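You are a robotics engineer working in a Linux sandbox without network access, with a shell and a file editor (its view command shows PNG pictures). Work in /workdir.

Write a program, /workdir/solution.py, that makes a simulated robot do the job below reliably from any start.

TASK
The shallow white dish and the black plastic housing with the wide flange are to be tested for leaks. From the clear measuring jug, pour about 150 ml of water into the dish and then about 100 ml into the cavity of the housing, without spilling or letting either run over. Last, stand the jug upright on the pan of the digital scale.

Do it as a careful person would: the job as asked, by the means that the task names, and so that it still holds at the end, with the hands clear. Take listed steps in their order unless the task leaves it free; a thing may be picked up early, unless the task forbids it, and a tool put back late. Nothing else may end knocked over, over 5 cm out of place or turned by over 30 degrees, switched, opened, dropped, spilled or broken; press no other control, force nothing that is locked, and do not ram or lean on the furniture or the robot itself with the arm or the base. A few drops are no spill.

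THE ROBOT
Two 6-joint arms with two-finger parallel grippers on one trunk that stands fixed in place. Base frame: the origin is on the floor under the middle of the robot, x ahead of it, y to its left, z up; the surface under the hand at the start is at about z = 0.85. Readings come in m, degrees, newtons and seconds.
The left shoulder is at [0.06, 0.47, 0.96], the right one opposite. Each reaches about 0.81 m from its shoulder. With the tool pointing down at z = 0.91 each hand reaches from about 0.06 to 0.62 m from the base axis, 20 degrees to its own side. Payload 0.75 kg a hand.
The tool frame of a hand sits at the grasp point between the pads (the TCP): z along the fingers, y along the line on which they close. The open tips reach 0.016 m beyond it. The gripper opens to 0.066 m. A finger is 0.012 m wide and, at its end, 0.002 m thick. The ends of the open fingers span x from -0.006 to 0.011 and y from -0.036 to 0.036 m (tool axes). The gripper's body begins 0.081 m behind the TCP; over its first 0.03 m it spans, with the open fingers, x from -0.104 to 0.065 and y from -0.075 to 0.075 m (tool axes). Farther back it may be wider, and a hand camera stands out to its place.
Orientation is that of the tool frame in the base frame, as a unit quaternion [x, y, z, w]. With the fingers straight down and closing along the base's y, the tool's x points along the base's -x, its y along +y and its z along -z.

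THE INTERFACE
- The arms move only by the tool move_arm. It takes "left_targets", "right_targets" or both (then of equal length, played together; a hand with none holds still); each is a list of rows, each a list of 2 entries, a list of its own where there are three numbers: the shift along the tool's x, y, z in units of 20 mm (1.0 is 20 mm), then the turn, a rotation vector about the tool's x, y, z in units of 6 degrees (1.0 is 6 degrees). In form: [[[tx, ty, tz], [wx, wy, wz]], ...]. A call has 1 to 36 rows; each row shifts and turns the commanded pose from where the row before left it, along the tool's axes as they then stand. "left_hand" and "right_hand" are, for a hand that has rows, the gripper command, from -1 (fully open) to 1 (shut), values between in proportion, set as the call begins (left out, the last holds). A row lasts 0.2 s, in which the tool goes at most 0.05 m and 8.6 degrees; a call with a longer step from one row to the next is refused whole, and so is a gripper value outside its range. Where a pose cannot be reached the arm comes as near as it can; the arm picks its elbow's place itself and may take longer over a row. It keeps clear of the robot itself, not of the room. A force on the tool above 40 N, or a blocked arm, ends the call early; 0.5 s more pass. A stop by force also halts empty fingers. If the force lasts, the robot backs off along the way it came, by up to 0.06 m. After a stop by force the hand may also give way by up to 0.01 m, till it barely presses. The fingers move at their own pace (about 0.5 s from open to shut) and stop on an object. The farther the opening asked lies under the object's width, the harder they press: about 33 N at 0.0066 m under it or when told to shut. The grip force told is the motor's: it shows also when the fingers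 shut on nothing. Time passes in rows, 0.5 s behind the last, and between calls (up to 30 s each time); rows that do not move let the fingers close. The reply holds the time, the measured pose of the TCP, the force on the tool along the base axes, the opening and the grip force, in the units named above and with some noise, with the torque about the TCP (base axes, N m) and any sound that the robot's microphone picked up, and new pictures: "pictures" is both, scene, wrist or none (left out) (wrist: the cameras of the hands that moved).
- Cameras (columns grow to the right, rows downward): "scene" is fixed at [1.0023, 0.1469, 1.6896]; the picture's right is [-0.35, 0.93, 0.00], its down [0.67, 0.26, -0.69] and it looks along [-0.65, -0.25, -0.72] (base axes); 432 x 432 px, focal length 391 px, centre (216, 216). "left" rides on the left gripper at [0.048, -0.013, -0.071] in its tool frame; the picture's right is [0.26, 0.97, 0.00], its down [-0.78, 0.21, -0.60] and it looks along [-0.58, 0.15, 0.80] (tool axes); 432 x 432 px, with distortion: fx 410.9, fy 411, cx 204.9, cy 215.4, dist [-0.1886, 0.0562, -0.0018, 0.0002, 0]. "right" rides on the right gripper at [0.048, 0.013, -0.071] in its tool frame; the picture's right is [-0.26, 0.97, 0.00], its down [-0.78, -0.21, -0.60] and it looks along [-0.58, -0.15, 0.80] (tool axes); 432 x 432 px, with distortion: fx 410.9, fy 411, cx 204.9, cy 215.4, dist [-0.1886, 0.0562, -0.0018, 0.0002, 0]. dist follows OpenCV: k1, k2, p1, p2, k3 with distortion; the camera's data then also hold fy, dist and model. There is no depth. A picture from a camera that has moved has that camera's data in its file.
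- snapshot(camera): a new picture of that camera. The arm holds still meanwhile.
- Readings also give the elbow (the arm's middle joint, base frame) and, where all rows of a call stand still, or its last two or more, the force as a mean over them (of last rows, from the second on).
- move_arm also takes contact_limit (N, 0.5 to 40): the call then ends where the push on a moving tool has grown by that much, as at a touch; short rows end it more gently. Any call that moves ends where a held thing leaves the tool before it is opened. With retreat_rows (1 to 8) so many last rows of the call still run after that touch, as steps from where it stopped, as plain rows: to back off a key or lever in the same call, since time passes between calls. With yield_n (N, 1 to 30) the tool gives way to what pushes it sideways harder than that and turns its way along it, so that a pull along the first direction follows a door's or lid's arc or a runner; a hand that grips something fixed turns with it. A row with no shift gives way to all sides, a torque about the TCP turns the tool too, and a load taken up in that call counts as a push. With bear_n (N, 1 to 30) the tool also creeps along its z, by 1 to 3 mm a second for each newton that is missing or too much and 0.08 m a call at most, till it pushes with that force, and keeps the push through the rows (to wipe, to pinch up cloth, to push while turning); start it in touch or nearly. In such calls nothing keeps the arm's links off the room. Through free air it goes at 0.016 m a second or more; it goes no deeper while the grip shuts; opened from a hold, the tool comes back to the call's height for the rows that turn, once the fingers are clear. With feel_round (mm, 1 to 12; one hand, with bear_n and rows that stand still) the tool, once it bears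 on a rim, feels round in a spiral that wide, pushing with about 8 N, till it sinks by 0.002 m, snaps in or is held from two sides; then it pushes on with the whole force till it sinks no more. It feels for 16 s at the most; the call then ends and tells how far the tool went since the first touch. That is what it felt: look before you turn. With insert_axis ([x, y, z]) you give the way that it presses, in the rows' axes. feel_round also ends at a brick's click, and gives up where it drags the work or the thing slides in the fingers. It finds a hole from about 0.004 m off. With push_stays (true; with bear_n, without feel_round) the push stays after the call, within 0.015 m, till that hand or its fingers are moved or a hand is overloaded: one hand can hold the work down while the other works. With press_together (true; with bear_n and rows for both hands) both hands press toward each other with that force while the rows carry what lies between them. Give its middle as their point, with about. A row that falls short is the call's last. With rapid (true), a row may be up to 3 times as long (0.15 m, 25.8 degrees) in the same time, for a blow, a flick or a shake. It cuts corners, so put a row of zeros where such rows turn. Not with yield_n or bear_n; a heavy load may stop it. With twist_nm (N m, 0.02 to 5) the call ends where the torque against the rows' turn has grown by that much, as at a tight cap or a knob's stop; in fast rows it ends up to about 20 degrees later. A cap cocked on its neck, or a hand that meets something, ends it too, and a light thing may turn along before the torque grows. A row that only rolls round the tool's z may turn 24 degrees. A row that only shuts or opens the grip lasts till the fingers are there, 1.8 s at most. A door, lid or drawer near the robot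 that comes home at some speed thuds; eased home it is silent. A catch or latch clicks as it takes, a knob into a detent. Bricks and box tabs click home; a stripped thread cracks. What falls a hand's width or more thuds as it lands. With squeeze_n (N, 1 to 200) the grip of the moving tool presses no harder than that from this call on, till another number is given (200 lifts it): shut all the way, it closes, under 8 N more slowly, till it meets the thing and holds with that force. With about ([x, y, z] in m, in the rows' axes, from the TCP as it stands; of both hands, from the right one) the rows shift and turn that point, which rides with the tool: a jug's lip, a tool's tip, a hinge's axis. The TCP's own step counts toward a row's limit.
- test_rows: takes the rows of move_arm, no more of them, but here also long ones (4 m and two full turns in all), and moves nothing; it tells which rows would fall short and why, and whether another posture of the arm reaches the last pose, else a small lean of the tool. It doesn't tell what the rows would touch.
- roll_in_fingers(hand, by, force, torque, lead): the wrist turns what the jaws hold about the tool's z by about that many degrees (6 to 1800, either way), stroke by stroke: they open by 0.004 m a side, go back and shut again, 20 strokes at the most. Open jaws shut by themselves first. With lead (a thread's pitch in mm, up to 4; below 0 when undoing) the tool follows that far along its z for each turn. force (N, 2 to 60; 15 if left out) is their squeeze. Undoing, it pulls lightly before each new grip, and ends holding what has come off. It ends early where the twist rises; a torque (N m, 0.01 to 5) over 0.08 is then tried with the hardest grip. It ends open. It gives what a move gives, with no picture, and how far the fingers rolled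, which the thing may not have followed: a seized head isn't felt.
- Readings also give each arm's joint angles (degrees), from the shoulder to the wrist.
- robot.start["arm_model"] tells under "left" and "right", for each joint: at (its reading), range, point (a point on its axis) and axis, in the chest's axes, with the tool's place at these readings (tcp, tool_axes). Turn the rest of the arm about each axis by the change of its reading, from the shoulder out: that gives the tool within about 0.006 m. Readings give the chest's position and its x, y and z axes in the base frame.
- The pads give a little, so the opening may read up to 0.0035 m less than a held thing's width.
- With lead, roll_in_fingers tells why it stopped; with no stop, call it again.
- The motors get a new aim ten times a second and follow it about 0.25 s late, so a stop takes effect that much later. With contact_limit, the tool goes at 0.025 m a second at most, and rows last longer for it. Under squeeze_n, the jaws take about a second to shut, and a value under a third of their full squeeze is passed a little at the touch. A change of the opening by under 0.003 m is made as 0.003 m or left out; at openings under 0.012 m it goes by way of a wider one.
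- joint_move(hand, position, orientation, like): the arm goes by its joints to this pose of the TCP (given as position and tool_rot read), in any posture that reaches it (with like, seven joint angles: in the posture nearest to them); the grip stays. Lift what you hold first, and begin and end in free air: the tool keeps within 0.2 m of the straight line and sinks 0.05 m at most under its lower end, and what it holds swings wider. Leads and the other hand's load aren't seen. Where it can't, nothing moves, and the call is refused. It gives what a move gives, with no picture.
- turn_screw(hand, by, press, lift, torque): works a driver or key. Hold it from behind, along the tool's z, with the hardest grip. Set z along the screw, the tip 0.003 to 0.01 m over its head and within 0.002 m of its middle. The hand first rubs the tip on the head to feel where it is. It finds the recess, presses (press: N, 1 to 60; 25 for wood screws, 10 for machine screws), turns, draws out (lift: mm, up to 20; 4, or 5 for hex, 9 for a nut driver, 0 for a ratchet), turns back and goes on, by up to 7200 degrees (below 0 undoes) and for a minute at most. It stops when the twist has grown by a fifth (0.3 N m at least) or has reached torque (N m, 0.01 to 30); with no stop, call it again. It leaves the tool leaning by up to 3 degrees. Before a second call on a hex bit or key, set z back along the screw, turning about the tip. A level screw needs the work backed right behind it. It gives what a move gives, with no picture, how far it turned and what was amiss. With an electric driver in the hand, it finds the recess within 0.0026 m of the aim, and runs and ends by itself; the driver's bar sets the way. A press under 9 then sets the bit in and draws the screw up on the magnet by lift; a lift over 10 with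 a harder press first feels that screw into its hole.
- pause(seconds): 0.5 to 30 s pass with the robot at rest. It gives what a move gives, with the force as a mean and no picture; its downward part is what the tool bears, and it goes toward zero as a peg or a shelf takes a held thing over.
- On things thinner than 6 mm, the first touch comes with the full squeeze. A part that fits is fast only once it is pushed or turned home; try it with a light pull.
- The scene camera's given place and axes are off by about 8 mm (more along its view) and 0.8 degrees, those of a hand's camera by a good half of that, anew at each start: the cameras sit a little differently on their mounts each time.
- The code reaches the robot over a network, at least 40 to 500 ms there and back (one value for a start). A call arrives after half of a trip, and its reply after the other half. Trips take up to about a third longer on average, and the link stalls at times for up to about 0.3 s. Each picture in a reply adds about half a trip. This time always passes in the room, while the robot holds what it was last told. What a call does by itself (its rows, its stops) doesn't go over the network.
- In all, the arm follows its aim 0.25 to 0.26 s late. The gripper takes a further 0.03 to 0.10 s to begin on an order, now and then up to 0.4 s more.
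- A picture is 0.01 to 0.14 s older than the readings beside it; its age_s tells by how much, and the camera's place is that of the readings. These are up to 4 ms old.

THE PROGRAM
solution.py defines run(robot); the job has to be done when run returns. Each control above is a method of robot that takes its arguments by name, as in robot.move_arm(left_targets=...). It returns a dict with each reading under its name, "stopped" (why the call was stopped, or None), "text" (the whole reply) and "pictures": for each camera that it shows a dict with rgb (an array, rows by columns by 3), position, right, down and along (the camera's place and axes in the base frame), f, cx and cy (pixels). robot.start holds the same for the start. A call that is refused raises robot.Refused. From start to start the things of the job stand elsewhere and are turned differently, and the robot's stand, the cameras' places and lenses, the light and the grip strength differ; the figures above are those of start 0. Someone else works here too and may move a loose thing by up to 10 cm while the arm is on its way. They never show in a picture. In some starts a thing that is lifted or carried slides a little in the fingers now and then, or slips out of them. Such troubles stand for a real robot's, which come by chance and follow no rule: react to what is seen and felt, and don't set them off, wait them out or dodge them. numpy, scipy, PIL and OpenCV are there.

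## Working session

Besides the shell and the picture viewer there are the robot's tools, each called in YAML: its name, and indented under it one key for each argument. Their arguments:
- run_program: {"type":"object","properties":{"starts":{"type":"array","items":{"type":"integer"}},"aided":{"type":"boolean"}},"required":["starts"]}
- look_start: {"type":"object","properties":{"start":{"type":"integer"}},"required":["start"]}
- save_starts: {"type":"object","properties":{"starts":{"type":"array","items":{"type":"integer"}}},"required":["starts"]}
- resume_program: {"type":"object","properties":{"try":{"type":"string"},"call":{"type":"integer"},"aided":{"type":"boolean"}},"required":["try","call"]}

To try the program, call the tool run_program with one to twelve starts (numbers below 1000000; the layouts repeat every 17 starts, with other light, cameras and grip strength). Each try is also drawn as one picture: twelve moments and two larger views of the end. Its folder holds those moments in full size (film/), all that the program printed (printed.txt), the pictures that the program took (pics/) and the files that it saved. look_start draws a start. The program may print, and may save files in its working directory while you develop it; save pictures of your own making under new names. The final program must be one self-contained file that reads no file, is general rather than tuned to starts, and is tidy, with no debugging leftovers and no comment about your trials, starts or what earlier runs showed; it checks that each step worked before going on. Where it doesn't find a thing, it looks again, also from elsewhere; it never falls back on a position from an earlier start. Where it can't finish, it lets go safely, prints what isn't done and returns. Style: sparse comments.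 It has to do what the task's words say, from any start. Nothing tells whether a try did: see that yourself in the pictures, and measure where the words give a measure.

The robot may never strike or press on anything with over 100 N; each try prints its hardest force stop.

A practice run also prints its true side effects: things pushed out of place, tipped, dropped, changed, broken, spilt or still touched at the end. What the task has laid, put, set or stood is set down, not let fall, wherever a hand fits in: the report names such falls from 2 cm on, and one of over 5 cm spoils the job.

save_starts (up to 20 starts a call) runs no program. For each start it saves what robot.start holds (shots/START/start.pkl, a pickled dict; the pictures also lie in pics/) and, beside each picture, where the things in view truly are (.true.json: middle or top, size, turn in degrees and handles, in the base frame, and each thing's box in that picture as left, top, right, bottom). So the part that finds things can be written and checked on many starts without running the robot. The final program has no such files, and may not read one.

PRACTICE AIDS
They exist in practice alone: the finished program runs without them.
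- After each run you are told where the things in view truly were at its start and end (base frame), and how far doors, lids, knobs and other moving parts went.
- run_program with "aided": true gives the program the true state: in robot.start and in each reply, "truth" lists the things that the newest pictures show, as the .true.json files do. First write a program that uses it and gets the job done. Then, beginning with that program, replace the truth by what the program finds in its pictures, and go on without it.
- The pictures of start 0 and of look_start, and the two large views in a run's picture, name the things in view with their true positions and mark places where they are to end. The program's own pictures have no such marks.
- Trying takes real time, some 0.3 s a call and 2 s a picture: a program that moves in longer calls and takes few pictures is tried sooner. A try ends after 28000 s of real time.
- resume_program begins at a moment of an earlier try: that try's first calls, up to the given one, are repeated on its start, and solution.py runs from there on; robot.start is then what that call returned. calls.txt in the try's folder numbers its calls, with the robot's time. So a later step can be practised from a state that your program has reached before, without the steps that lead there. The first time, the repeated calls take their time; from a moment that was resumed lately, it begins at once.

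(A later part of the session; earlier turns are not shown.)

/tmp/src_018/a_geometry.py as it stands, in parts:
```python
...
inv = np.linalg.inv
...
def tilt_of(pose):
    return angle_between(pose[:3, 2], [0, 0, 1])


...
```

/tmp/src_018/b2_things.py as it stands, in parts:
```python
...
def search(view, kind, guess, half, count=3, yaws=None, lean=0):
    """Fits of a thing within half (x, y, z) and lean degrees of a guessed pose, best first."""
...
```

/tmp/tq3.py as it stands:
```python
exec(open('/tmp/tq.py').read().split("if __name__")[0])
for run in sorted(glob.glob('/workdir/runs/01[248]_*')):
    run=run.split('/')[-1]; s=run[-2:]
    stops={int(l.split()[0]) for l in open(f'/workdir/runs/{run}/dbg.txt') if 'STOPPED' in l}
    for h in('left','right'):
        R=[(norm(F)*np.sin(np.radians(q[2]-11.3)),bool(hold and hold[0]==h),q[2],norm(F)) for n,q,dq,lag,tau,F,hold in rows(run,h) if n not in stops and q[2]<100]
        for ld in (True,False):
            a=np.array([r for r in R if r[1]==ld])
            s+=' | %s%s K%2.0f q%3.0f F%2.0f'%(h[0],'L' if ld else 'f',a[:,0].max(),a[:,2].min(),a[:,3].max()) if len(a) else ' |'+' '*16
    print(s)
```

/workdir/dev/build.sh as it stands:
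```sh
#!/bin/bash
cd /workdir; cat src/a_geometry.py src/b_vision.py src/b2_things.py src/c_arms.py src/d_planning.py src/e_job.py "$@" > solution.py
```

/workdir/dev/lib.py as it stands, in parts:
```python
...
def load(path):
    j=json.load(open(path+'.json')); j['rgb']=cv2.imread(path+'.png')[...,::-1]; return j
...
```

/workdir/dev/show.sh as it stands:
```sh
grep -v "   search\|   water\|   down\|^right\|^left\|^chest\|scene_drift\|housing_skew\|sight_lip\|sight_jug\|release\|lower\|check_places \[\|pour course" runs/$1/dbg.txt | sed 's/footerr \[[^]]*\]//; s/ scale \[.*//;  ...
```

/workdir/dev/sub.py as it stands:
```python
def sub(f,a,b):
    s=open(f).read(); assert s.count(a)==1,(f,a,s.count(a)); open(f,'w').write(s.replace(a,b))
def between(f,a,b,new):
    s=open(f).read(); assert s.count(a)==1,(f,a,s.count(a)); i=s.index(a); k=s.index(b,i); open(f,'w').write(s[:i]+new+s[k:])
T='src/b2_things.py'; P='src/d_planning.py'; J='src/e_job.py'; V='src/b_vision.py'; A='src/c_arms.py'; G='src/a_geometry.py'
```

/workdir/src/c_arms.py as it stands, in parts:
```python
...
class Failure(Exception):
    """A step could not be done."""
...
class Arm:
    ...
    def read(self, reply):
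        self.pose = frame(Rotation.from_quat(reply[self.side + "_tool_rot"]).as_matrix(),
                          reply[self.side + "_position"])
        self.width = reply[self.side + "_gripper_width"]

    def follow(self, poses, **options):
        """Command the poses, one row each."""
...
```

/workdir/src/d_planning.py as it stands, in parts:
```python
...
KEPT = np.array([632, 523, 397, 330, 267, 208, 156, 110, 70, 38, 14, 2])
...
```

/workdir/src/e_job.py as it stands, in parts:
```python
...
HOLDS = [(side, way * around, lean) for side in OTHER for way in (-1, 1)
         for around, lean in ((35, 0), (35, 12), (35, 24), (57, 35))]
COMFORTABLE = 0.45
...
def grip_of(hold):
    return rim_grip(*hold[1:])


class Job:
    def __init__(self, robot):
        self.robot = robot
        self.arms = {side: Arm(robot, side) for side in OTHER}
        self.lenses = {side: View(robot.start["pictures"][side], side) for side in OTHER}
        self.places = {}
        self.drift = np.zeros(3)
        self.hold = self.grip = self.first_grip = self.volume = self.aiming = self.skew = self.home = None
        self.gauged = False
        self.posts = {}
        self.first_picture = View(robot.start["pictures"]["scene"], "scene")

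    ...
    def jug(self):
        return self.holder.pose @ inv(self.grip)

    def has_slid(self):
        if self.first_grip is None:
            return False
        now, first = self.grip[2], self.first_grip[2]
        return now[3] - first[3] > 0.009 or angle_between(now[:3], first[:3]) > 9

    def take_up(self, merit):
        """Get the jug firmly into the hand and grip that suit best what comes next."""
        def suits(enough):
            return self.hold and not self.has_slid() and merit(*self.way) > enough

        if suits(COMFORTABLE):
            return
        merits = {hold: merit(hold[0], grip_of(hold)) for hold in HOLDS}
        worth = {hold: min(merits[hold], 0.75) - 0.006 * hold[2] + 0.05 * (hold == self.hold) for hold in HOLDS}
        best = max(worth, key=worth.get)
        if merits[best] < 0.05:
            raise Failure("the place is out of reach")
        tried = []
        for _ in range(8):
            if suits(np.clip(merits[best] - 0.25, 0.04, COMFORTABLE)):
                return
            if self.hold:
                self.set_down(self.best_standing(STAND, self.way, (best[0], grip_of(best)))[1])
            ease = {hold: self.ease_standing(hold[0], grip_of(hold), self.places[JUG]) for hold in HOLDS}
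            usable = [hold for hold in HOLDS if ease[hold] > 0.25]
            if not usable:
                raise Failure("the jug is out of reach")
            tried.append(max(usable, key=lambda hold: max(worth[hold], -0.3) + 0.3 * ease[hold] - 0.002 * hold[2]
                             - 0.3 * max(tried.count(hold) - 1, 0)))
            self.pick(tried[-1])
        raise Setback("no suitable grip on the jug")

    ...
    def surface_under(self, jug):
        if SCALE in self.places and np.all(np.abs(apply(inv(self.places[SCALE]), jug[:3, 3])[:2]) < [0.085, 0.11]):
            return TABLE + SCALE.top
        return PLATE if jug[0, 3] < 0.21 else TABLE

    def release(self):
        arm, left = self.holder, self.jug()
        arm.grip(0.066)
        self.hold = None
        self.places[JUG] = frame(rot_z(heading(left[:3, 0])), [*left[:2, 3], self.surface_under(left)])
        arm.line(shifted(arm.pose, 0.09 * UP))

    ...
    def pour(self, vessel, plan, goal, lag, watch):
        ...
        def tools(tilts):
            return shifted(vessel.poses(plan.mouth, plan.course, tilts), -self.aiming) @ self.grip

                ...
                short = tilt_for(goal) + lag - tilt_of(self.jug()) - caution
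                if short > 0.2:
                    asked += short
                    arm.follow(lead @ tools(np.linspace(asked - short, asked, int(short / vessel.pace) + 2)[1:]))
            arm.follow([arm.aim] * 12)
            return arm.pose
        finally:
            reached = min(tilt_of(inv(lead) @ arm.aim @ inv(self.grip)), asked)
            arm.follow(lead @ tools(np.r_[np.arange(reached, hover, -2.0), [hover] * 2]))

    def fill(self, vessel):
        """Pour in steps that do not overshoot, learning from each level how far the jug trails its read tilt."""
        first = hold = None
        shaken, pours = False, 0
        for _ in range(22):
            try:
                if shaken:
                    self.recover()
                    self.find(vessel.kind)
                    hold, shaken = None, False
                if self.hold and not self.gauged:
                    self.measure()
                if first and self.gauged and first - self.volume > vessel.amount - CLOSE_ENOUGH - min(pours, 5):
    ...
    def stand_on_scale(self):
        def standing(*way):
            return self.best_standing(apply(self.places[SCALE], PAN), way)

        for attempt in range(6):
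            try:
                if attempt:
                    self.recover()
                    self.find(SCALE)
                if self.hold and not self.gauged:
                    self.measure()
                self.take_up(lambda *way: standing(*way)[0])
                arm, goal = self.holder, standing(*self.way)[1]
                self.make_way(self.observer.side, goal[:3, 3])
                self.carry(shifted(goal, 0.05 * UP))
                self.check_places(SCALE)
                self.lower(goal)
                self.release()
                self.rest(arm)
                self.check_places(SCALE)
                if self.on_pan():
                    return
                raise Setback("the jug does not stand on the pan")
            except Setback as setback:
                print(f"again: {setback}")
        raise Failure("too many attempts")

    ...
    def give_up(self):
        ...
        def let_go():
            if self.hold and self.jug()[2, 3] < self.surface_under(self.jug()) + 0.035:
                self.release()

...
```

```bash
cd /workdir && cat > /tmp/ed.py <<'E'
exec(open('/workdir/dev/sub.py').read())
sub(J,'''        self.posts = {}
''','''        self.posts, self.misfits = {}, []
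''')
between(J,'''        if suits(COMFORTABLE):
''','''        tried = []
''','''        if suits(max(COMFORTABLE - 0.08 * len(self.misfits), 0.1)):
            return
        merits = {hold: merit(hold[0], grip_of(hold)) for hold in HOLDS}
        worth = {hold: min(merits[hold], 0.75) - 0.005 * hold[2] - 0.08 * self.misfits.count(hold) for hold in HOLDS}
        best = max(worth, key=worth.get)
        if merits[best] < 0.05:
            raise Failure("the place is out of reach")
        enough = max(min(merits[best] - 0.25, COMFORTABLE) - 0.08 * len(self.misfits), 0.04)
        if self.hold and self.gauged and not self.has_slid() and not suits(enough) and merits[self.hold] > enough:
            self.misfits.append(self.hold)
''')
sub(J,'''            if suits(np.clip(merits[best] - 0.25, 0.04, COMFORTABLE)):''','''            if suits(enough):''')
sub(J,'''        shaken, pours = False, 0
''','''        shaken, pours, self.misfits = False, 0, []
''')
sub(J,'''        for attempt in range(6):
''','''        self.misfits = []
        for attempt in range(6):
''')
sub(J,'''            arm.follow(lead @ tools(np.r_[np.arange(reached, hover, -2.0), [hover] * 2]))''',
'''            back = tools(np.r_[np.arange(reached, hover, -2.0), [min(hover, reached)] * 2])
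            arm.follow(arm.aim @ inv(back[0]) @ back)''')
sub(J,'''            if self.hold and self.jug()[2, 3] < self.surface_under(self.jug()) + 0.035:
                self.release()''','''            if self.hold and self.jug()[2, 3] < self.surface_under(self.jug()) + 0.03 and tilt_of(self.jug()) < 15:
                self.release()''')
E
python /tmp/ed.py; grep -n "def tilt_of" -A4 src/a_geometry.py; sh dev/dry.sh 2>&1 | sed 's/ [srl]:[0-9.]*\/f[-0-9.]*\/e[0-9]*//g; s/| dish.*Done.*/Done/' | cut -c1-260
```

```text
99:def tilt_of(pose):
100-    return angle_between(pose[:3, 2], [0, 0, 1])
101-
102-
103-def camera_axes(right, down, along):
0 pick(r35/24) pour(c290 m0.66 l34 q69) down pick(l35/0) pour(c250 m0.63 l0 q74) down pick(r-35/0) Done
1 pick(r-35/0) pour(c130 m0.58 l35 q64) pour(c130 m0.58 l35 q64) down pick(l35/0) pour(c240 m0.55 l0 q58) down pick(r-35/0) Done
2 pick(r35/12) pour(c290 m0.61 l48 q69) down pick(l35/0) pour(c230 m0.59 l0 q60) down pick(r-35/0) Done
3 pick(r-35/12) [look/measure -0.01@0] pour(c150 m0.72 l19 q72) pour(c150 m0.72 l19 q72) down pick(l35/0) pour(c240 m0.37 l0 q58) down pick(r-35/0) Done
4 pick(r35/12) pour(c280 m0.66 l34 q75) down pick(l35/0) pour(c250 m0.78 l0 q76) down pick(r-35/0) Done
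5 pick(r-35/24) pour(c140 m0.72 l19 q73) down pick(l35/0) pour(c250 m0.71 l0 q58) down pick(r-35/0) Done
6 pick(r35/24) pour(c280 m0.65 l35 q72) pour(c280 m0.65 l35 q73) down pick(l35/0) pour(c230 m0.46 l0 q60) down pick(r-35/0) Done
7 pick(r-57/35) pour(c140 m0.65 l34 q70) down pick(l35/12) pour(c260 m0.63 l0 q58) down pick(r-35/0) Done
8 pick(r35/0) pour(c270 m0.66 l34 q68) down pick(l35/0) pour(c240 m0.58 l0 q59) down pick(r-35/0) Done
9 pick(r57/35) pour(c290 m0.64 l35 q74) down pick(l35/0) pour(c250 m0.49 l0 q75) down pick(r-35/0) Done
10 pick(r35/24) [look/measure -0.92@0] pour(c280 m0.52 l47 q70) down pick(l35/0) pour(c240 m0.68 l0 q71) down pick(r-35/0) | SPILL dish: 159 ml housing: 106 ml Done. | t 285 pics 60 calls 169 cpu 3
11 pick(r-35/12) [look/measure -1.29@0] pour(c120 m0.72 l19 q68) down pick(l35/24) pour(c250 m0.62 l0 q61) down pick(r-35/0) Done
12 pick(r-35/24) pour(c150 m0.63 l20 q69) down pick(l35/0) pour(c240 m0.72 l0 q63) down pick(l-35/0) Done
13 pick(r-35/24) pour(c150 m0.71 l20 q73) pour(c150 m0.71 l20 q73) down pick(l35/0) pour(c210 m0.36 l0 q63) down pick(l-35/0) Done
14 pick(r57/35) pour(c280 m0.54 l48 q79) pour(c280 m0.59 l48 q85) down pick(l35/0) pour(c250 m0.68 l0 q81) down pick(r-35/0) Done
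15 pick(r57/35) pour(c290 m0.55 l35 q73) down pick(l35/0) pour(c210 m0.77 l0 q75) Done
16 pick(r35/12) pour(c270 m0.72 l19 q75) down pick(l35/24) pour(c240 m0.60 l0 q64) down pick(r-35/0) Done
```

```bash
cd /workdir && sh dev/build.sh dev/log.py
```

```text
(no output)
```

run_program:
  starts: [60,66,58,61,65,51,53,54]
  aided: true

```text
start 60: the program ran to its end; ended at 547 s after 287 calls; force stops 0; side effects: none; picture: runs/024_start60/film.png
truly, at the start (base frame, m): measuring jug middle [0.387, -0.292, 0.922], turned 6.0 degrees; weighing dish middle [0.596, -0.081, 0.861], turned -100.0 degrees; plastic housing middle [0.346, 0.32, 0.9], turned -118.0 degrees; digital scale pan top [0.325, -0.048, 0.868], turned 0.0 degrees; digital scale middle [0.325, -0.066, 0.859], turned 0.0 degrees; digital scale tare button middle [0.38, -0.152, 0.869], slid to -0.0 (shut 0.0, open 0.002)
truly, at the end (base frame, m): measuring jug middle [0.327, -0.048, 0.94], turned -23.0 degrees; weighing dish middle [0.596, -0.081, 0.861], turned -100.0 degrees; plastic housing middle [0.346, 0.32, 0.9], turned -118.0 degrees; digital scale pan top [0.325, -0.048, 0.868], turned 0.0 degrees; digital scale tare button middle [0.38, -0.152, 0.869], slid to -0.0 (shut 0.0, open 0.002); round part middle [0.349, 0.741, 0.884], turned -150.0 degrees
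truly, parts that move: digital scale tare button slides from 0 (shut) to 2 (open) mm: -0 at the start, -0 to -0 on the way, -0 at the end; last chain link turns from -4 (shut) to 46 (open) degrees: -0 at the start, -0 to -0 on the way, -0 at the end; twelfth chain link turns from -4 (shut) to 46 (open) degrees: -0 at the start, -0 to -0 on the way, -0 at the end; eleventh chain link turns from -4 (shut) to 46 (open) degrees: -0 at the start, -0 to -0 on the way, -0 at the end; tenth chain link turns from -4 (shut) to 46 (open) degrees: 0 at the start, 0 to 0 on the way, 0 at the end; ninth chain link turns from -4 (shut) to 46 (open) degrees: 0 at the start, 0 to 0 on the way, 0 at the end; first chain link turns from -4 (shut) to 46 (open) degrees: 1.5 at the start, 1.5 to 1.5 on the way, 1.5 at the end; eighth chain link turns from -4 (shut) to 46 (open) degrees: 0 at the start, 0 to 0 on the way, 0 at the end
again: the jug is not between the fingers
again: the jug is not between the fingers
again: the water level could not be read
dish: 147 ml
housing: 100 ml
Done.

start 66: the program ran to its end; ended at 287 s after 185 calls; force stops 0; side effects: none; picture: runs/024_start66/film.png
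truly, at the start (base frame, m): measuring jug middle [0.399, -0.28, 0.922], turned -156.0 degrees; weighing dish middle [0.581, -0.032, 0.861], turned 179.0 degrees; plastic housing middle [0.358, 0.301, 0.9], turned 36.0 degrees; digital scale pan top [0.325, 0.043, 0.868], turned 0.0 degrees; digital scale tare button middle [0.38, -0.061, 0.869], slid to -0.0 (shut 0.0, open 0.002); digital scale middle [0.325, 0.025, 0.859], turned 0.0 degrees
truly, at the end (base frame, m): measuring jug middle [0.343, 0.051, 0.94], turned 57.0 degrees; weighing dish middle [0.581, -0.032, 0.861], turned 179.0 degrees; plastic housing middle [0.358, 0.301, 0.9], turned 36.0 degrees; digital scale pan top [0.325, 0.043, 0.868], turned 0.0 degrees; gauge button middle [0.54, -0.655, 0.915], slid to -0.0 (shut 0.0, open 0.004)
truly, parts that move: digital scale tare button slides from 0 (shut) to 2 (open) mm: -0 at the start, -0 to -0 on the way, -0 at the end; last chain link turns from -4 (shut) to 46 (open) degrees: -0 at the start, -0 to -0 on the way, -0 at the end; twelfth chain link turns from -4 (shut) to 46 (open) degrees: -0 at the start, -0 to -0 on the way, -0 at the end; eleventh chain link turns from -4 (shut) to 46 (open) degrees: -0 at the start, -0 to -0 on the way, -0 at the end; tenth chain link turns from -4 (shut) to 46 (open) degrees: 0 at the start, 0 to 0 on the way, 0 at the end; ninth chain link turns from -4 (shut) to 46 (open) degrees: 0 at the start, 0 to 0 on the way, 0 at the end; first chain link turns from -4 (shut) to 46 (open) degrees: 1.5 at the start, 1.5 to 1.5 on the way, 1.5 at the end; eighth chain link turns from -4 (shut) to 46 (open) degrees: 0 at the start, 0 to 0 on the way, 0 at the end
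dish: 157 ml
housing: 93 ml
Done.

start 58: the program ran to its end; ended at 750 s after 358 calls; force stops 0; side effects: none; picture: runs/024_start58/film.png
truly, at the start (base frame, m): measuring jug middle [0.504, -0.264, 0.922], turned -73.0 degrees; weighing dish middle [0.561, -0.034, 0.861], turned -90.0 degrees; plastic housing middle [0.504, 0.206, 0.9], turned 0.0 degrees; digital scale pan top [0.375, -0.021, 0.868], turned 0.0 degrees; digital scale tare button middle [0.43, -0.125, 0.869], slid to -0.0 (shut 0.0, open 0.002); digital scale middle [0.375, -0.039, 0.859], turned 0.0 degrees
truly, at the end (base frame, m): measuring jug middle [0.372, -0.019, 0.94], turned -97.0 degrees; weighing dish middle [0.561, -0.034, 0.861], turned -90.0 degrees; plastic housing middle [0.504, 0.206, 0.9], turned 0.0 degrees; digital scale pan top [0.375, -0.021, 0.868], turned 0.0 degrees; digital scale tare button middle [0.43, -0.125, 0.869], slid to -0.0 (shut 0.0, open 0.002)
truly, parts that move: digital scale tare button slides from 0 (shut) to 2 (open) mm: -0 at the start, -0 to -0 on the way, -0 at the end; last chain link turns from -4 (shut) to 46 (open) degrees: -0 at the start, -0 to -0 on the way, -0 at the end; twelfth chain link turns from -4 (shut) to 46 (open) degrees: -0 at the start, -0 to -0 on the way, -0 at the end; eleventh chain link turns from -4 (shut) to 46 (open) degrees: -0 at the start, -0 to -0 on the way, -0 at the end; tenth chain link turns from -4 (shut) to 46 (open) degrees: 0 at the start, 0 to 0 on the way, 0 at the end; ninth chain link turns from -4 (shut) to 46 (open) degrees: 0 at the start, 0 to 0 on the way, 0 at the end; first chain link turns from -4 (shut) to 46 (open) degrees: 1.5 at the start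, 1.5 to 1.5 on the way, 1.5 at the end; eighth chain link turns from -4 (shut) to 46 (open) degrees: 0 at the start, 0 to 0 on the way, 0 at the end
again: the jug is not between the fingers
again: the jug is not between the fingers
again: the jug is not between the fingers
again: the jug is not between the fingers
again: the jug is not between the fingers
again: the jug is not between the fingers
again: the jug is not between the fingers
again: the jug is not between the fingers
again: the jug is not between the fingers
again: the jug is not between the fingers
again: the jug is not between the fingers
again: the jug is not between the fingers
dish: 146 ml
housing: 105 ml
Done.

start 61: the program ran to its end; ended at 305 s after 204 calls; force stops 0; side effects: none; picture: runs/024_start61/film.png
truly, at the start (base frame, m): measuring jug middle [0.376, -0.451, 0.922], turned -44.0 degrees; weighing dish middle [0.62, -0.129, 0.861], turned -49.0 degrees; plastic housing middle [0.362, 0.223, 0.9], turned 168.0 degrees; digital scale pan top [0.325, -0.13, 0.868], turned 0.0 degrees; digital scale tare button middle [0.38, -0.234, 0.869], slid to -0.0 (shut 0.0, open 0.002); digital scale middle [0.325, -0.148, 0.859], turned 0.0 degrees
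truly, at the end (base frame, m): measuring jug middle [0.337, -0.122, 0.94], turned 17.0 degrees; weighing dish middle [0.62, -0.129, 0.861], turned -49.0 degrees; plastic housing middle [0.362, 0.223, 0.9], turned 168.0 degrees; digital scale pan top [0.325, -0.13, 0.868], turned 0.0 degrees; digital scale tare button middle [0.38, -0.234, 0.869], slid to -0.0 (shut 0.0, open 0.002); round part middle [0.349, 0.691, 0.884], turned -150.0 degrees; digital scale middle [0.325, -0.148, 0.859], turned 0.0 degrees; round part middle [0.516, 0.691, 0.884], turned -160.0 degrees
truly, parts that move: digital scale tare button slides from 0 (shut) to 2 (open) mm: -0 at the start, -0 to -0 on the way, -0 at the end; gauge button slides from 0 (shut) to 4 (open) mm: -0 at the start, -0 to -0 on the way, -0 at the end; read button slides from 0 (shut) to 4 (open) mm: -0 at the start, -0 to -0 on the way, -0 at the end; clamp switch turns from 0 (shut) to 60 (open) degrees: 0 at the start, 0 to 0 on the way, 0 at the end; last chain link turns from -4 (shut) to 46 (open) degrees: -0 at the start, -0 to -0 on the way, -0 at the end; twelfth chain link turns from -4 (shut) to 46 (open) degrees: -0 at the start, -0 to -0 on the way, -0 at the end; count button slides from 0 (shut) to 4 (open) mm: -0 at the start, -0 to -0 on the way, -0 at the end; first chain link turns from -4 (shut) to 46 (open) degrees: 1.5 at the start, 1.5 to 1.5 on the way, 1.5 at the end
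dish: 141 ml
housing: 92 ml
Done.

start 65: the program ran to its end; ended at 368 s after 235 calls; force stops 0; side effects: none; picture: runs/024_start65/film.png
truly, at the start (base frame, m): measuring jug middle [0.379, -0.4, 0.922], turned -72.0 degrees; weighing dish middle [0.638, -0.21, 0.861], turned 119.0 degrees; plastic housing middle [0.366, 0.224, 0.9], turned -58.0 degrees; digital scale pan top [0.325, -0.138, 0.868], turned 0.0 degrees; digital scale tare button middle [0.38, -0.242, 0.869], slid to -0.0 (shut 0.0, open 0.002); digital scale middle [0.325, -0.156, 0.859], turned 0.0 degrees; round part middle [0.349, 0.591, 0.884], turned -150.0 degrees; round part middle [0.516, 0.591, 0.884], turned -160.0 degrees; infeed tray middle [0.43, 0.673, 0.862], turned -90.0 degrees; round part middle [0.349, 0.758, 0.884], turned -135.0 degrees
truly, at the end (base frame, m): measuring jug middle [0.335, -0.126, 0.94], turned 29.0 degrees; weighing dish middle [0.638, -0.21, 0.861], turned 119.0 degrees; plastic housing middle [0.366, 0.224, 0.9], turned -58.0 degrees; round part middle [0.349, 0.591, 0.884], turned -150.0 degrees; digital scale tare button middle [0.38, -0.242, 0.869], slid to -0.0 (shut 0.0, open 0.002); digital scale middle [0.325, -0.156, 0.859], turned 0.0 degrees; round part middle [0.516, 0.591, 0.884], turned -160.0 degrees; infeed tray middle [0.43, 0.673, 0.862], turned -90.0 degrees; round part middle [0.349, 0.758, 0.884], turned -135.0 degrees
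truly, parts that move: digital scale tare button slides from 0 (shut) to 2 (open) mm: -0 at the start, -0 to -0 on the way, -0 at the end; first chain link turns from -4 (shut) to 46 (open) degrees: 1.5 at the start, 1.5 to 1.5 on the way, 1.5 at the end; second chain link turns from -4 (shut) to 46 (open) degrees: -1.7 at the start, -1.7 to -1.7 on the way, -1.7 at the end; tenth chain link turns from -4 (shut) to 46 (open) degrees: 0 at the start, 0 to 0 on the way, 0 at the end; eleventh chain link turns from -4 (shut) to 46 (open) degrees: -0 at the start, -0 to -0 on the way, -0 at the end; ninth chain link turns from -4 (shut) to 46 (open) degrees: 0 at the start, 0 to 0 on the way, 0 at the end; third chain link turns from -4 (shut) to 46 (open) degrees: 44.4 at the start, 44.4 to 44.4 on the way, 44.4 at the end; twelfth chain link turns from -4 (shut) to 46 (open) degrees: -0 at the start, -0 to -0 on the way, -0 at the end
dish: 140 ml
housing: 96 ml
Done.

start 51: the program ran to its end; ended at 411 s after 231 calls; force stops 0; side effects: none; picture: runs/024_start51/film.png
truly, at the start (base frame, m): measuring jug middle [0.482, -0.369, 0.922], turned 17.0 degrees; weighing dish middle [0.602, -0.134, 0.861], turned 88.0 degrees; plastic housing middle [0.363, 0.225, 0.9], turned 31.0 degrees; digital scale pan top [0.325, -0.127, 0.868], turned 0.0 degrees; digital scale tare button middle [0.38, -0.231, 0.869], slid to -0.0 (shut 0.0, open 0.002); digital scale middle [0.325, -0.145, 0.859], turned 0.0 degrees
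truly, at the end (base frame, m): measuring jug middle [0.345, -0.119, 0.94], turned 22.0 degrees; weighing dish middle [0.602, -0.134, 0.861], turned 88.0 degrees; plastic housing middle [0.363, 0.225, 0.9], turned 31.0 degrees; digital scale pan top [0.325, -0.127, 0.868], turned 0.0 degrees; digital scale tare button middle [0.38, -0.231, 0.869], slid to -0.0 (shut 0.0, open 0.002); digital scale middle [0.325, -0.145, 0.859], turned 0.0 degrees
truly, parts that move: digital scale tare button slides from 0 (shut) to 2 (open) mm: -0 at the start, -0 to -0 on the way, -0 at the end; last chain link turns from -4 (shut) to 46 (open) degrees: -0 at the start, -0 to -0 on the way, -0 at the end; twelfth chain link turns from -4 (shut) to 46 (open) degrees: -0 at the start, -0 to -0 on the way, -0 at the end; eleventh chain link turns from -4 (shut) to 46 (open) degrees: -0 at the start, -0 to -0 on the way, -0 at the end; tenth chain link turns from -4 (shut) to 46 (open) degrees: 0 at the start, 0 to 0 on the way, 0 at the end; ninth chain link turns from -4 (shut) to 46 (open) degrees: 0 at the start, 0 to 0 on the way, 0 at the end; first chain link turns from -4 (shut) to 46 (open) degrees: 1.5 at the start, 1.5 to 1.5 on the way, 1.5 at the end; eighth chain link turns from -4 (shut) to 46 (open) degrees: 0 at the start, 0 to 0 on the way, 0 at the end
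dish: 141 ml
housing: 103 ml
Done.

start 53: the program ran to its end; ended at 562 s after 299 calls; force stops 0; side effects: none; picture: runs/024_start53/film.png
truly, at the start (base frame, m): measuring jug middle [0.443, -0.46, 0.922], turned 47.0 degrees; weighing dish middle [0.549, -0.12, 0.861], turned -96.0 degrees; plastic housing middle [0.4, 0.102, 0.9], turned 15.0 degrees; digital scale pan top [0.325, -0.107, 0.868], turned 0.0 degrees; digital scale tare button middle [0.38, -0.211, 0.869], slid to -0.0 (shut 0.0, open 0.002); digital scale middle [0.325, -0.125, 0.859], turned 0.0 degrees; round part middle [0.349, 0.691, 0.884], turned -150.0 degrees; round part middle [0.515, 0.691, 0.884], turned -160.0 degrees; infeed tray middle [0.43, 0.773, 0.862], turned -90.0 degrees
truly, at the end (base frame, m): measuring jug middle [0.331, -0.101, 0.94], turned 16.0 degrees; weighing dish middle [0.549, -0.12, 0.861], turned -96.0 degrees; plastic housing middle [0.4, 0.102, 0.9], turned 15.0 degrees; digital scale tare button middle [0.38, -0.211, 0.869], slid to -0.0 (shut 0.0, open 0.002); round part middle [0.349, 0.691, 0.884], turned -150.0 degrees; digital scale middle [0.325, -0.125, 0.859], turned 0.0 degrees
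truly, parts that move: digital scale tare button slides from 0 (shut) to 2 (open) mm: -0 at the start, -0 to -0 on the way, -0 at the end; gauge button slides from 0 (shut) to 4 (open) mm: -0 at the start, -0 to -0 on the way, -0 at the end; left stake button slides from 0 (shut) to 4 (open) mm: -0 at the start, -0 to -0 on the way, -0 at the end; last chain link turns from -4 (shut) to 46 (open) degrees: -0 at the start, -0 to -0 on the way, -0 at the end; twelfth chain link turns from -4 (shut) to 46 (open) degrees: -0 at the start, -0 to -0 on the way, -0 at the end; eleventh chain link turns from -4 (shut) to 46 (open) degrees: -0 at the start, -0 to -0 on the way, -0 at the end; tenth chain link turns from -4 (shut) to 46 (open) degrees: 0 at the start, 0 to 0 on the way, 0 at the end; second chain link turns from -4 (shut) to 46 (open) degrees: -1.7 at the start, -1.7 to -1.7 on the way, -1.7 at the end
dish: 141 ml
housing: 115 ml
Done.

start 54: the program ran to its end; ended at 446 s after 312 calls; force stops 0; side effects: none; picture: runs/024_start54/film.png
truly, at the start (base frame, m): measuring jug middle [0.356, -0.384, 0.922], turned -155.0 degrees; weighing dish middle [0.553, -0.141, 0.861], turned -81.0 degrees; plastic housing middle [0.41, 0.171, 0.9], turned -22.0 degrees; digital scale pan top [0.325, -0.13, 0.868], turned 0.0 degrees; digital scale tare button middle [0.38, -0.234, 0.869], slid to -0.0 (shut 0.0, open 0.002); digital scale middle [0.325, -0.148, 0.859], turned 0.0 degrees
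truly, at the end (base frame, m): measuring jug middle [0.35, -0.126, 0.94], turned 21.0 degrees; weighing dish middle [0.553, -0.141, 0.861], turned -81.0 degrees; plastic housing middle [0.41, 0.171, 0.9], turned -22.0 degrees; digital scale pan top [0.325, -0.13, 0.868], turned 0.0 degrees; digital scale tare button middle [0.38, -0.234, 0.869], slid to -0.0 (shut 0.0, open 0.002); digital scale middle [0.325, -0.148, 0.859], turned 0.0 degrees
truly, parts that move: digital scale tare button slides from 0 (shut) to 2 (open) mm: -0 at the start, -0 to -0 on the way, -0 at the end; last chain link turns from -4 (shut) to 46 (open) degrees: -0 at the start, -0 to -0 on the way, -0 at the end; twelfth chain link turns from -4 (shut) to 46 (open) degrees: -0 at the start, -0 to -0 on the way, -0 at the end; eleventh chain link turns from -4 (shut) to 46 (open) degrees: -0 at the start, -0 to -0 on the way, -0 at the end; first chain link turns from -4 (shut) to 46 (open) degrees: 1.5 at the start, 1.5 to 1.5 on the way, 1.5 at the end; tenth chain link turns from -4 (shut) to 46 (open) degrees: 0 at the start, 0 to 0 on the way, 0 at the end; ninth chain link turns from -4 (shut) to 46 (open) degrees: 0 at the start, 0 to 0 on the way, 0 at the end; second chain link turns from -4 (shut) to 46 (open) degrees: -1.7 at the start, -1.7 to -1.7 on the way, -1.7 at the end
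dish: 157 ml
housing: 94 ml
Done.
```

```bash
cd /workdir && for s in 58 60; do echo == $s; grep "pick\|FAILED\|measure V\|plan " runs/024_start$s/dbg.txt | sed 's/footerr.*//; s/liperr.*grip/grip/' | cut -c1-130 | head -24; done; python - <<'E'
import pickle
for s in (58,60):
    EV=pickle.load(open(f'/workdir/runs/024_start{s}/log.pkl','rb')); last=0.066
    for e in EV:
        if 'read' in e and 'right_gripper_width' in e['read']:
            w=e['read']['right_gripper_width']
            if abs(w-last)>0.0015 and w<0.06: print(s,e['n'],w,e['read']['right_grip_force'],end=' | ')
            last=w
    print()
E
```

```text
== 58
  9  22.1 pick FAILED the jug is not between the fingers
 21  47.3 pick FAILED the jug is not between the fingers
 33  72.4 pick FAILED the jug is not between the fingers
 45  98.0 pick FAILED the jug is not between the fingers
 57 123.5 pick FAILED the jug is not between the fingers
 69 149.4 pick FAILED the jug is not between the fingers
 81 174.4 pick FAILED the jug is not between the fingers
 93 200.2 pick FAILED the jug is not between the fingers
107 230.2 pick FAILED the jug is not between the fingers
119 255.8 pick FAILED the jug is not between the fingers
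131 281.3 pick FAILED the jug is not between the fingers
143 306.7 pick FAILED the jug is not between the fingers
156 334.4 pick ('right', -57, 35) read tilt 4.0 w 0.0085 | true tilt 1 rot [ 4.   1.6 -2.7] liperr [-6.4 -0.6  6.3] 
164 355.2 measure V=318.0 read tilt 11.0 w 0.0056 | true tilt 11 rot [ 1.2  1.8 -0.9] liperr [0.4 1.6 6.2] 
164 355.2 plan course 150 off [-36.4 -31.2] merit 0.45 onset 59.1 goal 66.8 lag -5.0
205 424.9 measure V=171.9 read tilt 1.0 w 0.0048 | true tilt 2 rot [1.4 1.6 1.3] liperr [-1.8 -1.2  4.7] 
230 480.2 pick ('left', 35, 24) read tilt 3.4 w 0.0052 | true tilt 3 rot [-1.2  0.1  2.8] liperr [-1.3 -1.   7.6] 
237 498.7 measure V=172.6 read tilt 1.9 w 0.0052 | true tilt 1 rot [-1.9  1.6 -3.7] liperr [-12.5   2.4   6.7] 
237 498.7 plan course 270 off [0. 0.] merit 0.48 onset 66.5 goal 73.3 lag -5.0
293 597.9 measure V=85.3 read tilt 2.9 w 0.0033 | true tilt 5 rot [-1.8  1.6 -3.4] liperr [-11.    2.3   6.3] 
293 597.9 plan course 270 off [0. 0.] merit 0.48 onset 72.3 goal 73.3 lag 2.1
322 668.0 measure V=67.5 read tilt 2.0 w 0.0026 | true tilt 1 rot [-1.2  0.8 -4.2] liperr [-11.9   2.6   4.3] 
343 718.4 pick ('right', -35, 0) read tilt 2.3 w 0.0030 | true tilt 4 rot [ 1.5  2.3 -7.3] liperr [-5.4  8.  10.7] 
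== 60
  9  16.9 pick FAILED the jug is not between the fingers
 22  39.8 pick FAILED the jug is not between the fingers
 31  57.3 pick ('right', -57, 35)  scale [ 2.5 -4.9] dish [-5.1 -2.1] housing [  0.7 -14.6] jug [7.7 3.4]
 43  84.9 pick ('right', -57, 35) read tilt 3.1 w 0.0073 | true tilt 3 rot [  1.8   0.6 -11.6] liperr [-2.8  6.   9.8] 
 51 102.7 measure V=301.6 read tilt 7.6 w 0.0073 | true tilt 8 rot [ 1.1  1.7 -1.2] liperr [ 1.7 -1.7 23.9] 
 51 102.7 plan course 140 off [-38.8 -28.3] merit 0.50 onset 59.9 goal 67.8 lag -5.0
 67 142.6 measure FAILED the water level could not be read
 79 168.6 measure V=236.8 read tilt 1.7 w 0.0069 | true tilt 0 rot [ 1.5  0.9 -0.6] liperr [ 5.2 -6.5 22.2] 
 79 168.6 plan course 140 off [-38.8 -28.3] merit 0.53 onset 63.0 goal 67.8 lag -5.0
 96 207.1 measure V=231.5 read tilt 0.5 w 0.0069 | true tilt 1 rot [-0.1  0.8  1.6] liperr [ 4.  -6.8 19.1] 
 96 207.1 plan course 140 off [-38.8 -28.3] merit 0.52 onset 63.3 goal 67.8 lag -0.8
113 244.9 measure V=164.9 read tilt 0.2 w 0.0069 | true tilt 2 rot [1.3 1.2 2.9] liperr [  2.4 -11.3  18.7] 
113 244.9 plan course 140 off [-38.8 -28.3] merit 0.54 onset 67.0 goal 67.8 lag 0.0
129 279.8 measure V=154.9 read tilt 0.7 w 0.0066 | true tilt 2 rot [1.2 0.4 1.2] liperr [ 3.2 -8.8 18.1] 
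150 319.0 pick ('left', 35, 0) read tilt 1.9 w 0.0026 | true tilt 3 rot [ 1.7 -0.6  0.8] liperr [ 1.8 -0.8 -0.2] 
158 336.4 measure V=150.7 read tilt 3.1 w 0.0026 | true tilt 3 rot [1.9 1.6 0.8] liperr [ 5.7 -0.4  6.9] 
158 336.4 plan course 220 off [0. 0.] merit 0.79 onset 67.8 goal 75.3 lag -5.0
227 426.9 measure V=64.1 read tilt 0.2 w 0.0023 | true tilt 2 rot [1.2 1.3 1.4] liperr [4.  0.6 4.7] 
227 426.9 plan course 220 off [0. 0.] merit 0.79 onset 74.1 goal 75.3 lag 3.1
252 481.9 measure V=50.9 read tilt 0.8 w 0.0023 | true tilt 3 rot [-2.   1.6  3.6] liperr [ 3.4 -0.3  7.3] 
274 525.4 pick ('right', -35, 0) read tilt 1.6 w 0.0026 | true tilt 2 rot [-1.1 -1.3 -3.7] liperr [ 5.2 -2.   4.5] 
58 9 0.0092 32.2 | 58 21 0.0092 32.2 | 58 33 0.0092 32.2 | 58 45 0.0092 31.8 | 58 57 0.0092 31.7 | 58 69 0.0092 31.9 | 58 81 0.0092 32.7 | 58 93 0.0092 31.7 | 58 107 0.0092 31.8 | 58 119 0.0092 31.5 | 58 131 0.0096 32.3 | 58 143 0.0092 31.6 | 58 155 0.0089 31.8 | 58 157 0.0056 32.0 | 58 342 0.003 32.3 | 
60 9 0.0092 32.8 | 60 22 0.0092 33.5 | 60 42 0.0073 33.2 | 60 273 0.0026 32.8 | 
```

```bash
cd /workdir && for s in 53; do echo == $s; sh dev/show.sh 024_start$s | grep "plan\|TOP\|WATER\|measure\|FAIL\|STOP\|pick\|lookout" | sed 's/liperr.*grip/grip/; s/liperr \[[^]]*\]//' | cut -c1-120; done
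```

```text
== 53
 24 51.9 pick ('right', 57, 35) rt 2.8 w 0.0083 tt 2  
 32 72.5 measure V=324.5 rt 4.4 w 0.0083 tt 3 grip [-10. 6.6 -0. ] [ 3.7 -1.6 -12.1]
 32 72.5 plan course 260 off [-16.4 -11.5] merit 0.72 onset 58.8 goal 66.4 lag -5.0
 39 88.0 lookout None
 41 96.7 TOP rt 61.3 w 0.0083 tt 61  mouth [-23.9 27.9] lipz 112
 50 117.6 measure V=271.8 rt 8.4 w 0.0060 tt 9 grip [-11. 7.6 -2.7] [ -4.4 -5.6 -10.8]
 50 117.6 plan course 260 off [-16.4 -11.5] merit 0.72 onset 61.3 goal 66.4 lag 0.1
 58 139.7 TOP rt 66.8 w 0.0057 tt 66  mouth [-25.5 25.6] lipz 109
 66 159.2 measure V=186.0 rt 0.6 w 0.0055 tt 2 grip [-11.4 7.8 -3.7] [ -5.7 -5.4 -10.3]
 88 207.2 pick ('right', -35, 12) rt 1.3 w 0.0027 tt 3  
 96 224.8 measure V=184.7 rt 2.5 w 0.0025 tt 3 grip [ 0.6 1. -0. ] [-0.6 -1.9 -1.2]
 96 224.8 plan course 150 off [-15.9 -12.1] merit 0.70 onset 65.8 goal 66.4 lag -5.0
103 243.2 TOP rt 61.6 w 0.0025 tt 61  mouth [-15.8 -14.4] lipz 97
111 261.3 measure V=183.2 rt 1.1 w 0.0025 tt 2 grip [2. 1.5 5.9] [-1.7 -2.1 -1.3]
131 306.7 pick ('left', 35, 0) rt 1.1 w 0.0025 tt 4  
139 325.0 measure V=184.4 rt 3.6 w 0.0025 tt 3 grip [ 1.6 -2.4 -0. ] [ 3.1 -1.8 2.9]
139 325.0 plan course 220 off [0. 0.] merit 0.79 onset 65.9 goal 72.4 lag -5.0
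160 361.5 lookout 1759
214 399.0 WATER 72.28 53 1764 1.096 rt 72.3 w 0.0025 tt 65 
216 408.8 TOP rt 79.4 w 0.0025 tt 72  mouth [15.1 -9.8] lipz 118
225 431.3 measure V=99.0 rt 4.0 w 0.0025 tt 6 grip [-0. -2.2 6.1] [6.2 0.5 1.7]
225 431.3 plan course 220 off [0. 0.] merit 0.79 onset 71.3 goal 72.4 lag 5.9
240 458.1 lookout 1062
252 466.4 WATER 78.18 86 1068 1.559 rt 78.2 w 0.0025 tt 73 lip
255 472.9 TOP rt 79.6 w 0.0025 tt 75  mouth [13.6 1.6] lipz 131
264 492.8 measure V=69.6 rt 0.3 w 0.0025 tt 2 grip [-0.5 -2.6 6.8] [6.5 0.6 2.1]
285 536.3 pick ('right', -35, 0) rt 1.4 w 0.0035 tt 2  
```

```bash
cd /workdir && cat > /tmp/tv.py <<'E'
import glob,re,numpy as np
TILTS = np.array([45, 50, 55.5, 58.5, 61.5, 64.5, 67.5, 70.5, 73.5, 76.5, 79.5, 82.5]); KEPT = np.array([632, 523, 397, 330, 267, 208, 156, 110, 70, 38, 14, 2])
D=[];W=[]
for f in sorted(glob.glob('runs/0*/dbg.txt')):
    if int(f[5:8])<14: continue
    V=None; top=None; pl=None
    for l in open(f):
        if 'plan course' in l: pl='H' if '[0. 0.]' in l and V<215 else 'D'
        m=re.search(r'TOP.*true tilt (\d+)',l)
        if m: top=int(m[1]); n=int(l.split()[0])
        m=re.search(r'WATER.*true tilt (\d+)',l)
        if m: W.append((V,int(m[1]),pl))
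        m=re.search(r'measure V=([\d.]+)',l)
        if m:
            v=float(m[1])
            if top and V and V-v>7: D.append((v,top,V-v))
            V=v; top=None
D=np.array(D); res=D[:,1]-np.interp(-D[:,0],-KEPT,TILTS)
for a,b in((20,50),(50,62),(62,75),(75,88),(88,102),(102,125),(125,155),(155,175),(175,200),(200,260),(260,330)):
    k=(D[:,0]>=a)&(D[:,0]<b); big=D[:,2]>40
    if k.any(): print(a,b,k.sum(),'V %.1f tilt %.2f res %.2f sd %.2f'%(D[k,0].mean(),D[k,1].mean(),res[k].mean(),res[k].std()),'big',np.round(res[k&big].mean(),2) if (k&big).any() else '-','small',np.round(res[k&~big].mean(),2) if (k&~big).any() else '-')
for p in 'DH':
    w=np.array([x[:2] for x in W if x[2]==p]); r=w[:,1]-np.interp(-w[:,0],-KEPT,TILTS); print(p,' '.join('%.0f:%.1f'%x for x in sorted(zip(w[:,0],r))))
E
python /tmp/tv.py; for s in 60 66 58 61 65 51 54; do echo == $s; sh dev/show.sh 024_start$s | grep "TOP\|pick (" | sed 's/liperr \[[^]]*\]//; s/^ *[0-9]* [0-9.]* //' | cut -c1-70 | tr '\n' ';'; echo; done
```

```text
20 50 5 V 43.2 tilt 78.20 res 2.17 sd 0.65 big - small 2.17
50 62 8 V 56.0 tilt 76.50 res 1.69 sd 0.35 big 1.69 small 1.7
62 75 7 V 69.4 tilt 75.14 res 1.57 sd 0.44 big 1.48 small 1.63
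75 88 9 V 80.8 tilt 73.78 res 1.09 sd 0.30 big 1.17 small 0.99
88 102 9 V 93.8 tilt 72.33 res 0.62 sd 0.26 big 0.61 small 0.66
102 125 4 V 112.6 tilt 70.75 res 0.40 sd 0.35 big 0.5 small 0.1
125 155 9 V 141.3 tilt 68.33 res -0.12 sd 0.28 big 0.37 small -0.19
155 175 13 V 165.1 tilt 67.00 res 0.02 sd 0.41 big -0.12 small 0.19
175 200 18 V 186.3 tilt 65.67 res -0.08 sd 0.45 big 0.01 small -0.83
200 260 3 V 221.1 tilt 63.00 res -0.84 sd 0.73 big -0.84 small -
260 330 9 V 287.0 tilt 60.11 res -0.44 sd 0.42 big -0.26 small -0.66
D 297:-1.1 300:-0.9 302:-0.8 305:-0.7 314:-0.3 318:-1.1 324:-1.8 326:-0.7 330:-0.5 331:-0.4 332:-0.4 335:-1.3 336:-8.2
H 56:2.2 72:1.7 82:1.4 85:1.6 99:1.7 100:0.8 110:-0.5 145:-0.2 147:-0.1 151:0.2 151:-0.8 153:0.3 164:-0.1 167:0.1 169:0.2 173:-0.5 175:-0.4 176:0.7 180:-0.1 184:-0.9 185:-0.8 190:0.5 192:-0.4
== 60
pick ('right', -57, 35) ;pick ('right', -57, 35) rt 3.1 w 0.0073 tt 3  ;TOP rt 63.0 w 0.0069 tt 63  mouth [-31.1 -32.8] lipz 120;TOP rt 62.8 w 0.0069 tt 62  mouth [-34.3 -33.5] lipz 123;TOP rt 67.0 w 0.0069 tt 67  mouth [-37. -37.6] lipz 110;TOP rt 67.9 w 0.0066 tt 67  mouth [-33. -37.] lipz 108;pick ('left', 35, 0) rt 1.9 w 0.0026 tt 3  ;TOP rt 77.3 w 0.0023 tt 76  mouth [11.2 -4. ] lipz 117;TOP rt 78.5 w 0.0023 tt 77  mouth [15.7 -2.6] lipz 115;pick ('right', -35, 0) rt 1.6 w 0.0026 tt 2  ;
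== 66
pick ('right', 57, 35) rt 3.4 w 0.0042 tt 9  ;TOP rt 66.0 w 0.0038 tt 66  mouth [-16. 33.2] lipz 112;TOP rt 66.8 w 0.0038 tt 67  mouth [-14.8 32.4] lipz 102;pick ('left', 35, 0) rt 3.1 w 0.0028 tt 3  ;TOP rt 77.6 w 0.0028 tt 74  mouth [ 9.6 -0.6] lipz 125;
== 58
pick ('right', -57, 35) rt 4.0 w 0.0085 tt 1  ;TOP rt 66.6 w 0.0048 tt 66  mouth [ -7.6 -36.7] lipz 110;pick ('left', 35, 24) rt 3.4 w 0.0052 tt 3  ;TOP rt 74.6 w 0.0030 tt 73  mouth [20.6 1.5] lipz 120;TOP rt 75.4 w 0.0026 tt 76  mouth [ 16.9 -13.2] lipz 120;pick ('right', -35, 0) rt 2.3 w 0.0030 tt 4  ;
== 61
pick ('right', 57, 35) rt 2.9 w 0.0076 tt 5  ;TOP rt 62.9 w 0.0050 tt 66  mouth [-37.2 27. ] lipz 133;pick ('left', 35, 0) rt 1.3 w 0.0038 tt 3  ;TOP rt 80.7 w 0.0038 tt 73  mouth [6. 7.4] lipz 120;pick ('right', -35, 0) rt 0.9 w 0.0025 tt 4  ;
== 65
pick ('right', 57, 35) rt 3.0 w 0.0056 tt 5  ;TOP rt 69.3 w 0.0044 tt 67  mouth [-7. 36.5] lipz 95;TOP rt 68.5 w 0.0032 tt 68  mouth [-6.5 34.7] lipz 98;pick ('left', 35, 0) ;pick ('left', 35, 0) ;pick ('left', -35, 0) ;pick ('left', 35, 12) ;pick ('left', 35, 12) rt 0.1 w 0.0024 tt 4  ;TOP rt 82.4 w 0.0024 tt 76  mouth [23.3 -9. ] lipz 123;pick ('right', -35, 0) rt 1.6 w 0.0024 tt 3  ;
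== 51
pick ('right', 57, 35) rt 3.1 w 0.0080 tt 5  ;TOP rt 67.1 w 0.0074 tt 66  mouth [-22.9 10.7] lipz 98;TOP rt 67.2 w 0.0072 tt 68  mouth [-28.3 21. ] lipz 100;pick ('left', 35, 0) rt 3.0 w 0.0027 tt 3  ;TOP rt 76.3 w 0.0025 tt 75  mouth [12.8 4.1] lipz 118;TOP rt 79.2 w 0.0025 tt 77  mouth [12.2 2.2] lipz 114;pick ('right', -35, 0) rt 2.3 w 0.0025 tt 2  ;
== 54
pick ('right', -35, 12) rt 2.9 w 0.0027 tt 3  ;TOP rt 60.8 w 0.0027 tt 55  mouth [ -0.7 -12.4] lipz 95;pick ('right', -35, 0) rt 3.9 w 0.0027 tt 4  ;TOP rt 61.3 w 0.0027 tt 57  mouth [-19.1 -54.5] lipz 101;TOP rt 69.1 w 0.0025 tt 66  mouth [-17.1 -45.2] lipz 85;pick ('left', 35, 12) rt 2.7 w 0.0027 tt 5  ;TOP rt 75.2 w 0.0025 tt 74  mouth [14.3 3.7] lipz 129;pick ('right', -35, 0) rt 1.3 w 0.0025 tt 1  ;
```

```bash
cd /workdir && cat dev/lcd.py; grep -n "def volume_at" -B3 -A10 src/b2_things.py; python /tmp/tq3.py 2>/dev/null | head -0; sed -i 's/01\[248\]_/024_/' /tmp/tq3.py; python /tmp/tq3.py
```

```text
exec(open('/workdir/dev/ev.py').read())
def marks(run):
    EV=pickle.load(open(f'/workdir/runs/{run}/log.pkl','rb')); pics=sorted(p[:-4] for p in glob.glob(f'/workdir/runs/{run}/pics/*.png') if not p.split('/')[-1].startswith('000'))
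    k=-1; out=[]
    for e in EV:
        if e['call']=='snapshot': k+=1; last=e
        elif e['call']=='mark': out.append(dict(e,path=pics[k],snap=last))
    return out
if __name__=='__main__':
  ims=[]
  for run in sys.argv[1:]:
    for m in marks(run):
        if m['tag'].startswith('lcd'):
            v=vw(m['path']); S=m['scale']; fit=search(v,SCALE,frame(origin=S[:3,3]),(0.04,0.04,0))[0]
            P=fit.pose if fit.quality>0.5 else S
            q=np.array([[-.07,-.06,.018],[.07,-.06,.018],[.07,-.115,.018],[-.07,-.115,.018]])
            uv=v.project(apply(inv(v.pose)@P,q)).astype(np.float32)
            H=cv2.getPerspectiveTransform(uv,np.float32([[0,0],[420,0],[420,165],[0,165]]))
            im=cv2.warpPerspective(v.rgb[...,::-1].copy(),H,(420,165),flags=cv2.INTER_CUBIC)
            cv2.putText(im,run+' '+m['tag'],(4,16),0,0.55,(0,0,255),1,cv2.LINE_AA); ims.append(im)
  tile(ims,3)
97-             scale_contours, range(0, 360, 5), 0.135, 0.02, 0.0026, 1.3, 0.65)
98-
99-
100:def volume_at(level):
101-    """Millilitres in the jug with the water that high on its axis."""
102-    radius = FLOOR_RADIUS + TAPER * (level - FLOOR)
103-    return 0.95e6 * np.pi * (radius ** 3 - FLOOR_RADIUS ** 3) / (3 * TAPER)
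104-
105-
106-def varied(pose, top, cells):
107-    """Poses shifted by the first three columns, then yawed and leant about their top by the rest."""
108-    pivot = frame(origin=[0, 0, top])
109-    turns = frame(rot_x(cells[:, 4]) @ rot_y(cells[:, 5]) @ rot_z(cells[:, 3]))
110-    return shifted(pose @ pivot @ turns @ inv(pivot), cells[:, :3])
51 | lL K19 q 83 F19 | lf K19 q 21 F21 | rL K21 q 64 F24 | rf K17 q 57 F23
53 | lL K21 q 59 F26 | lf K18 q 56 F26 | rL K20 q 60 F22 | rf K20 q 46 F26
54 | lL K20 q 70 F22 | lf K19 q 27 F23 | rL K26 q 55 F29 | rf K20 q 42 F29
58 | lL K23 q 63 F29 | lf K18 q 56 F18 | rL K21 q 60 F28 | rf K20 q 49 F29
60 | lL K20 q 63 F20 | lf K20 q 59 F27 | rL K21 q 59 F24 | rf K19 q 54 F28
61 | lL K20 q 68 F20 | lf K21 q 29 F31 | rL K23 q 55 F29 | rf K19 q 51 F29
65 | lL K20 q 62 F20 | lf K20 q 42 F30 | rL K22 q 56 F26 | rf K17 q 52 F24
66 | lL K22 q 73 F24 | lf K20 q 45 F27 | rL K21 q 68 F23 | rf K17 q 61 F22
```

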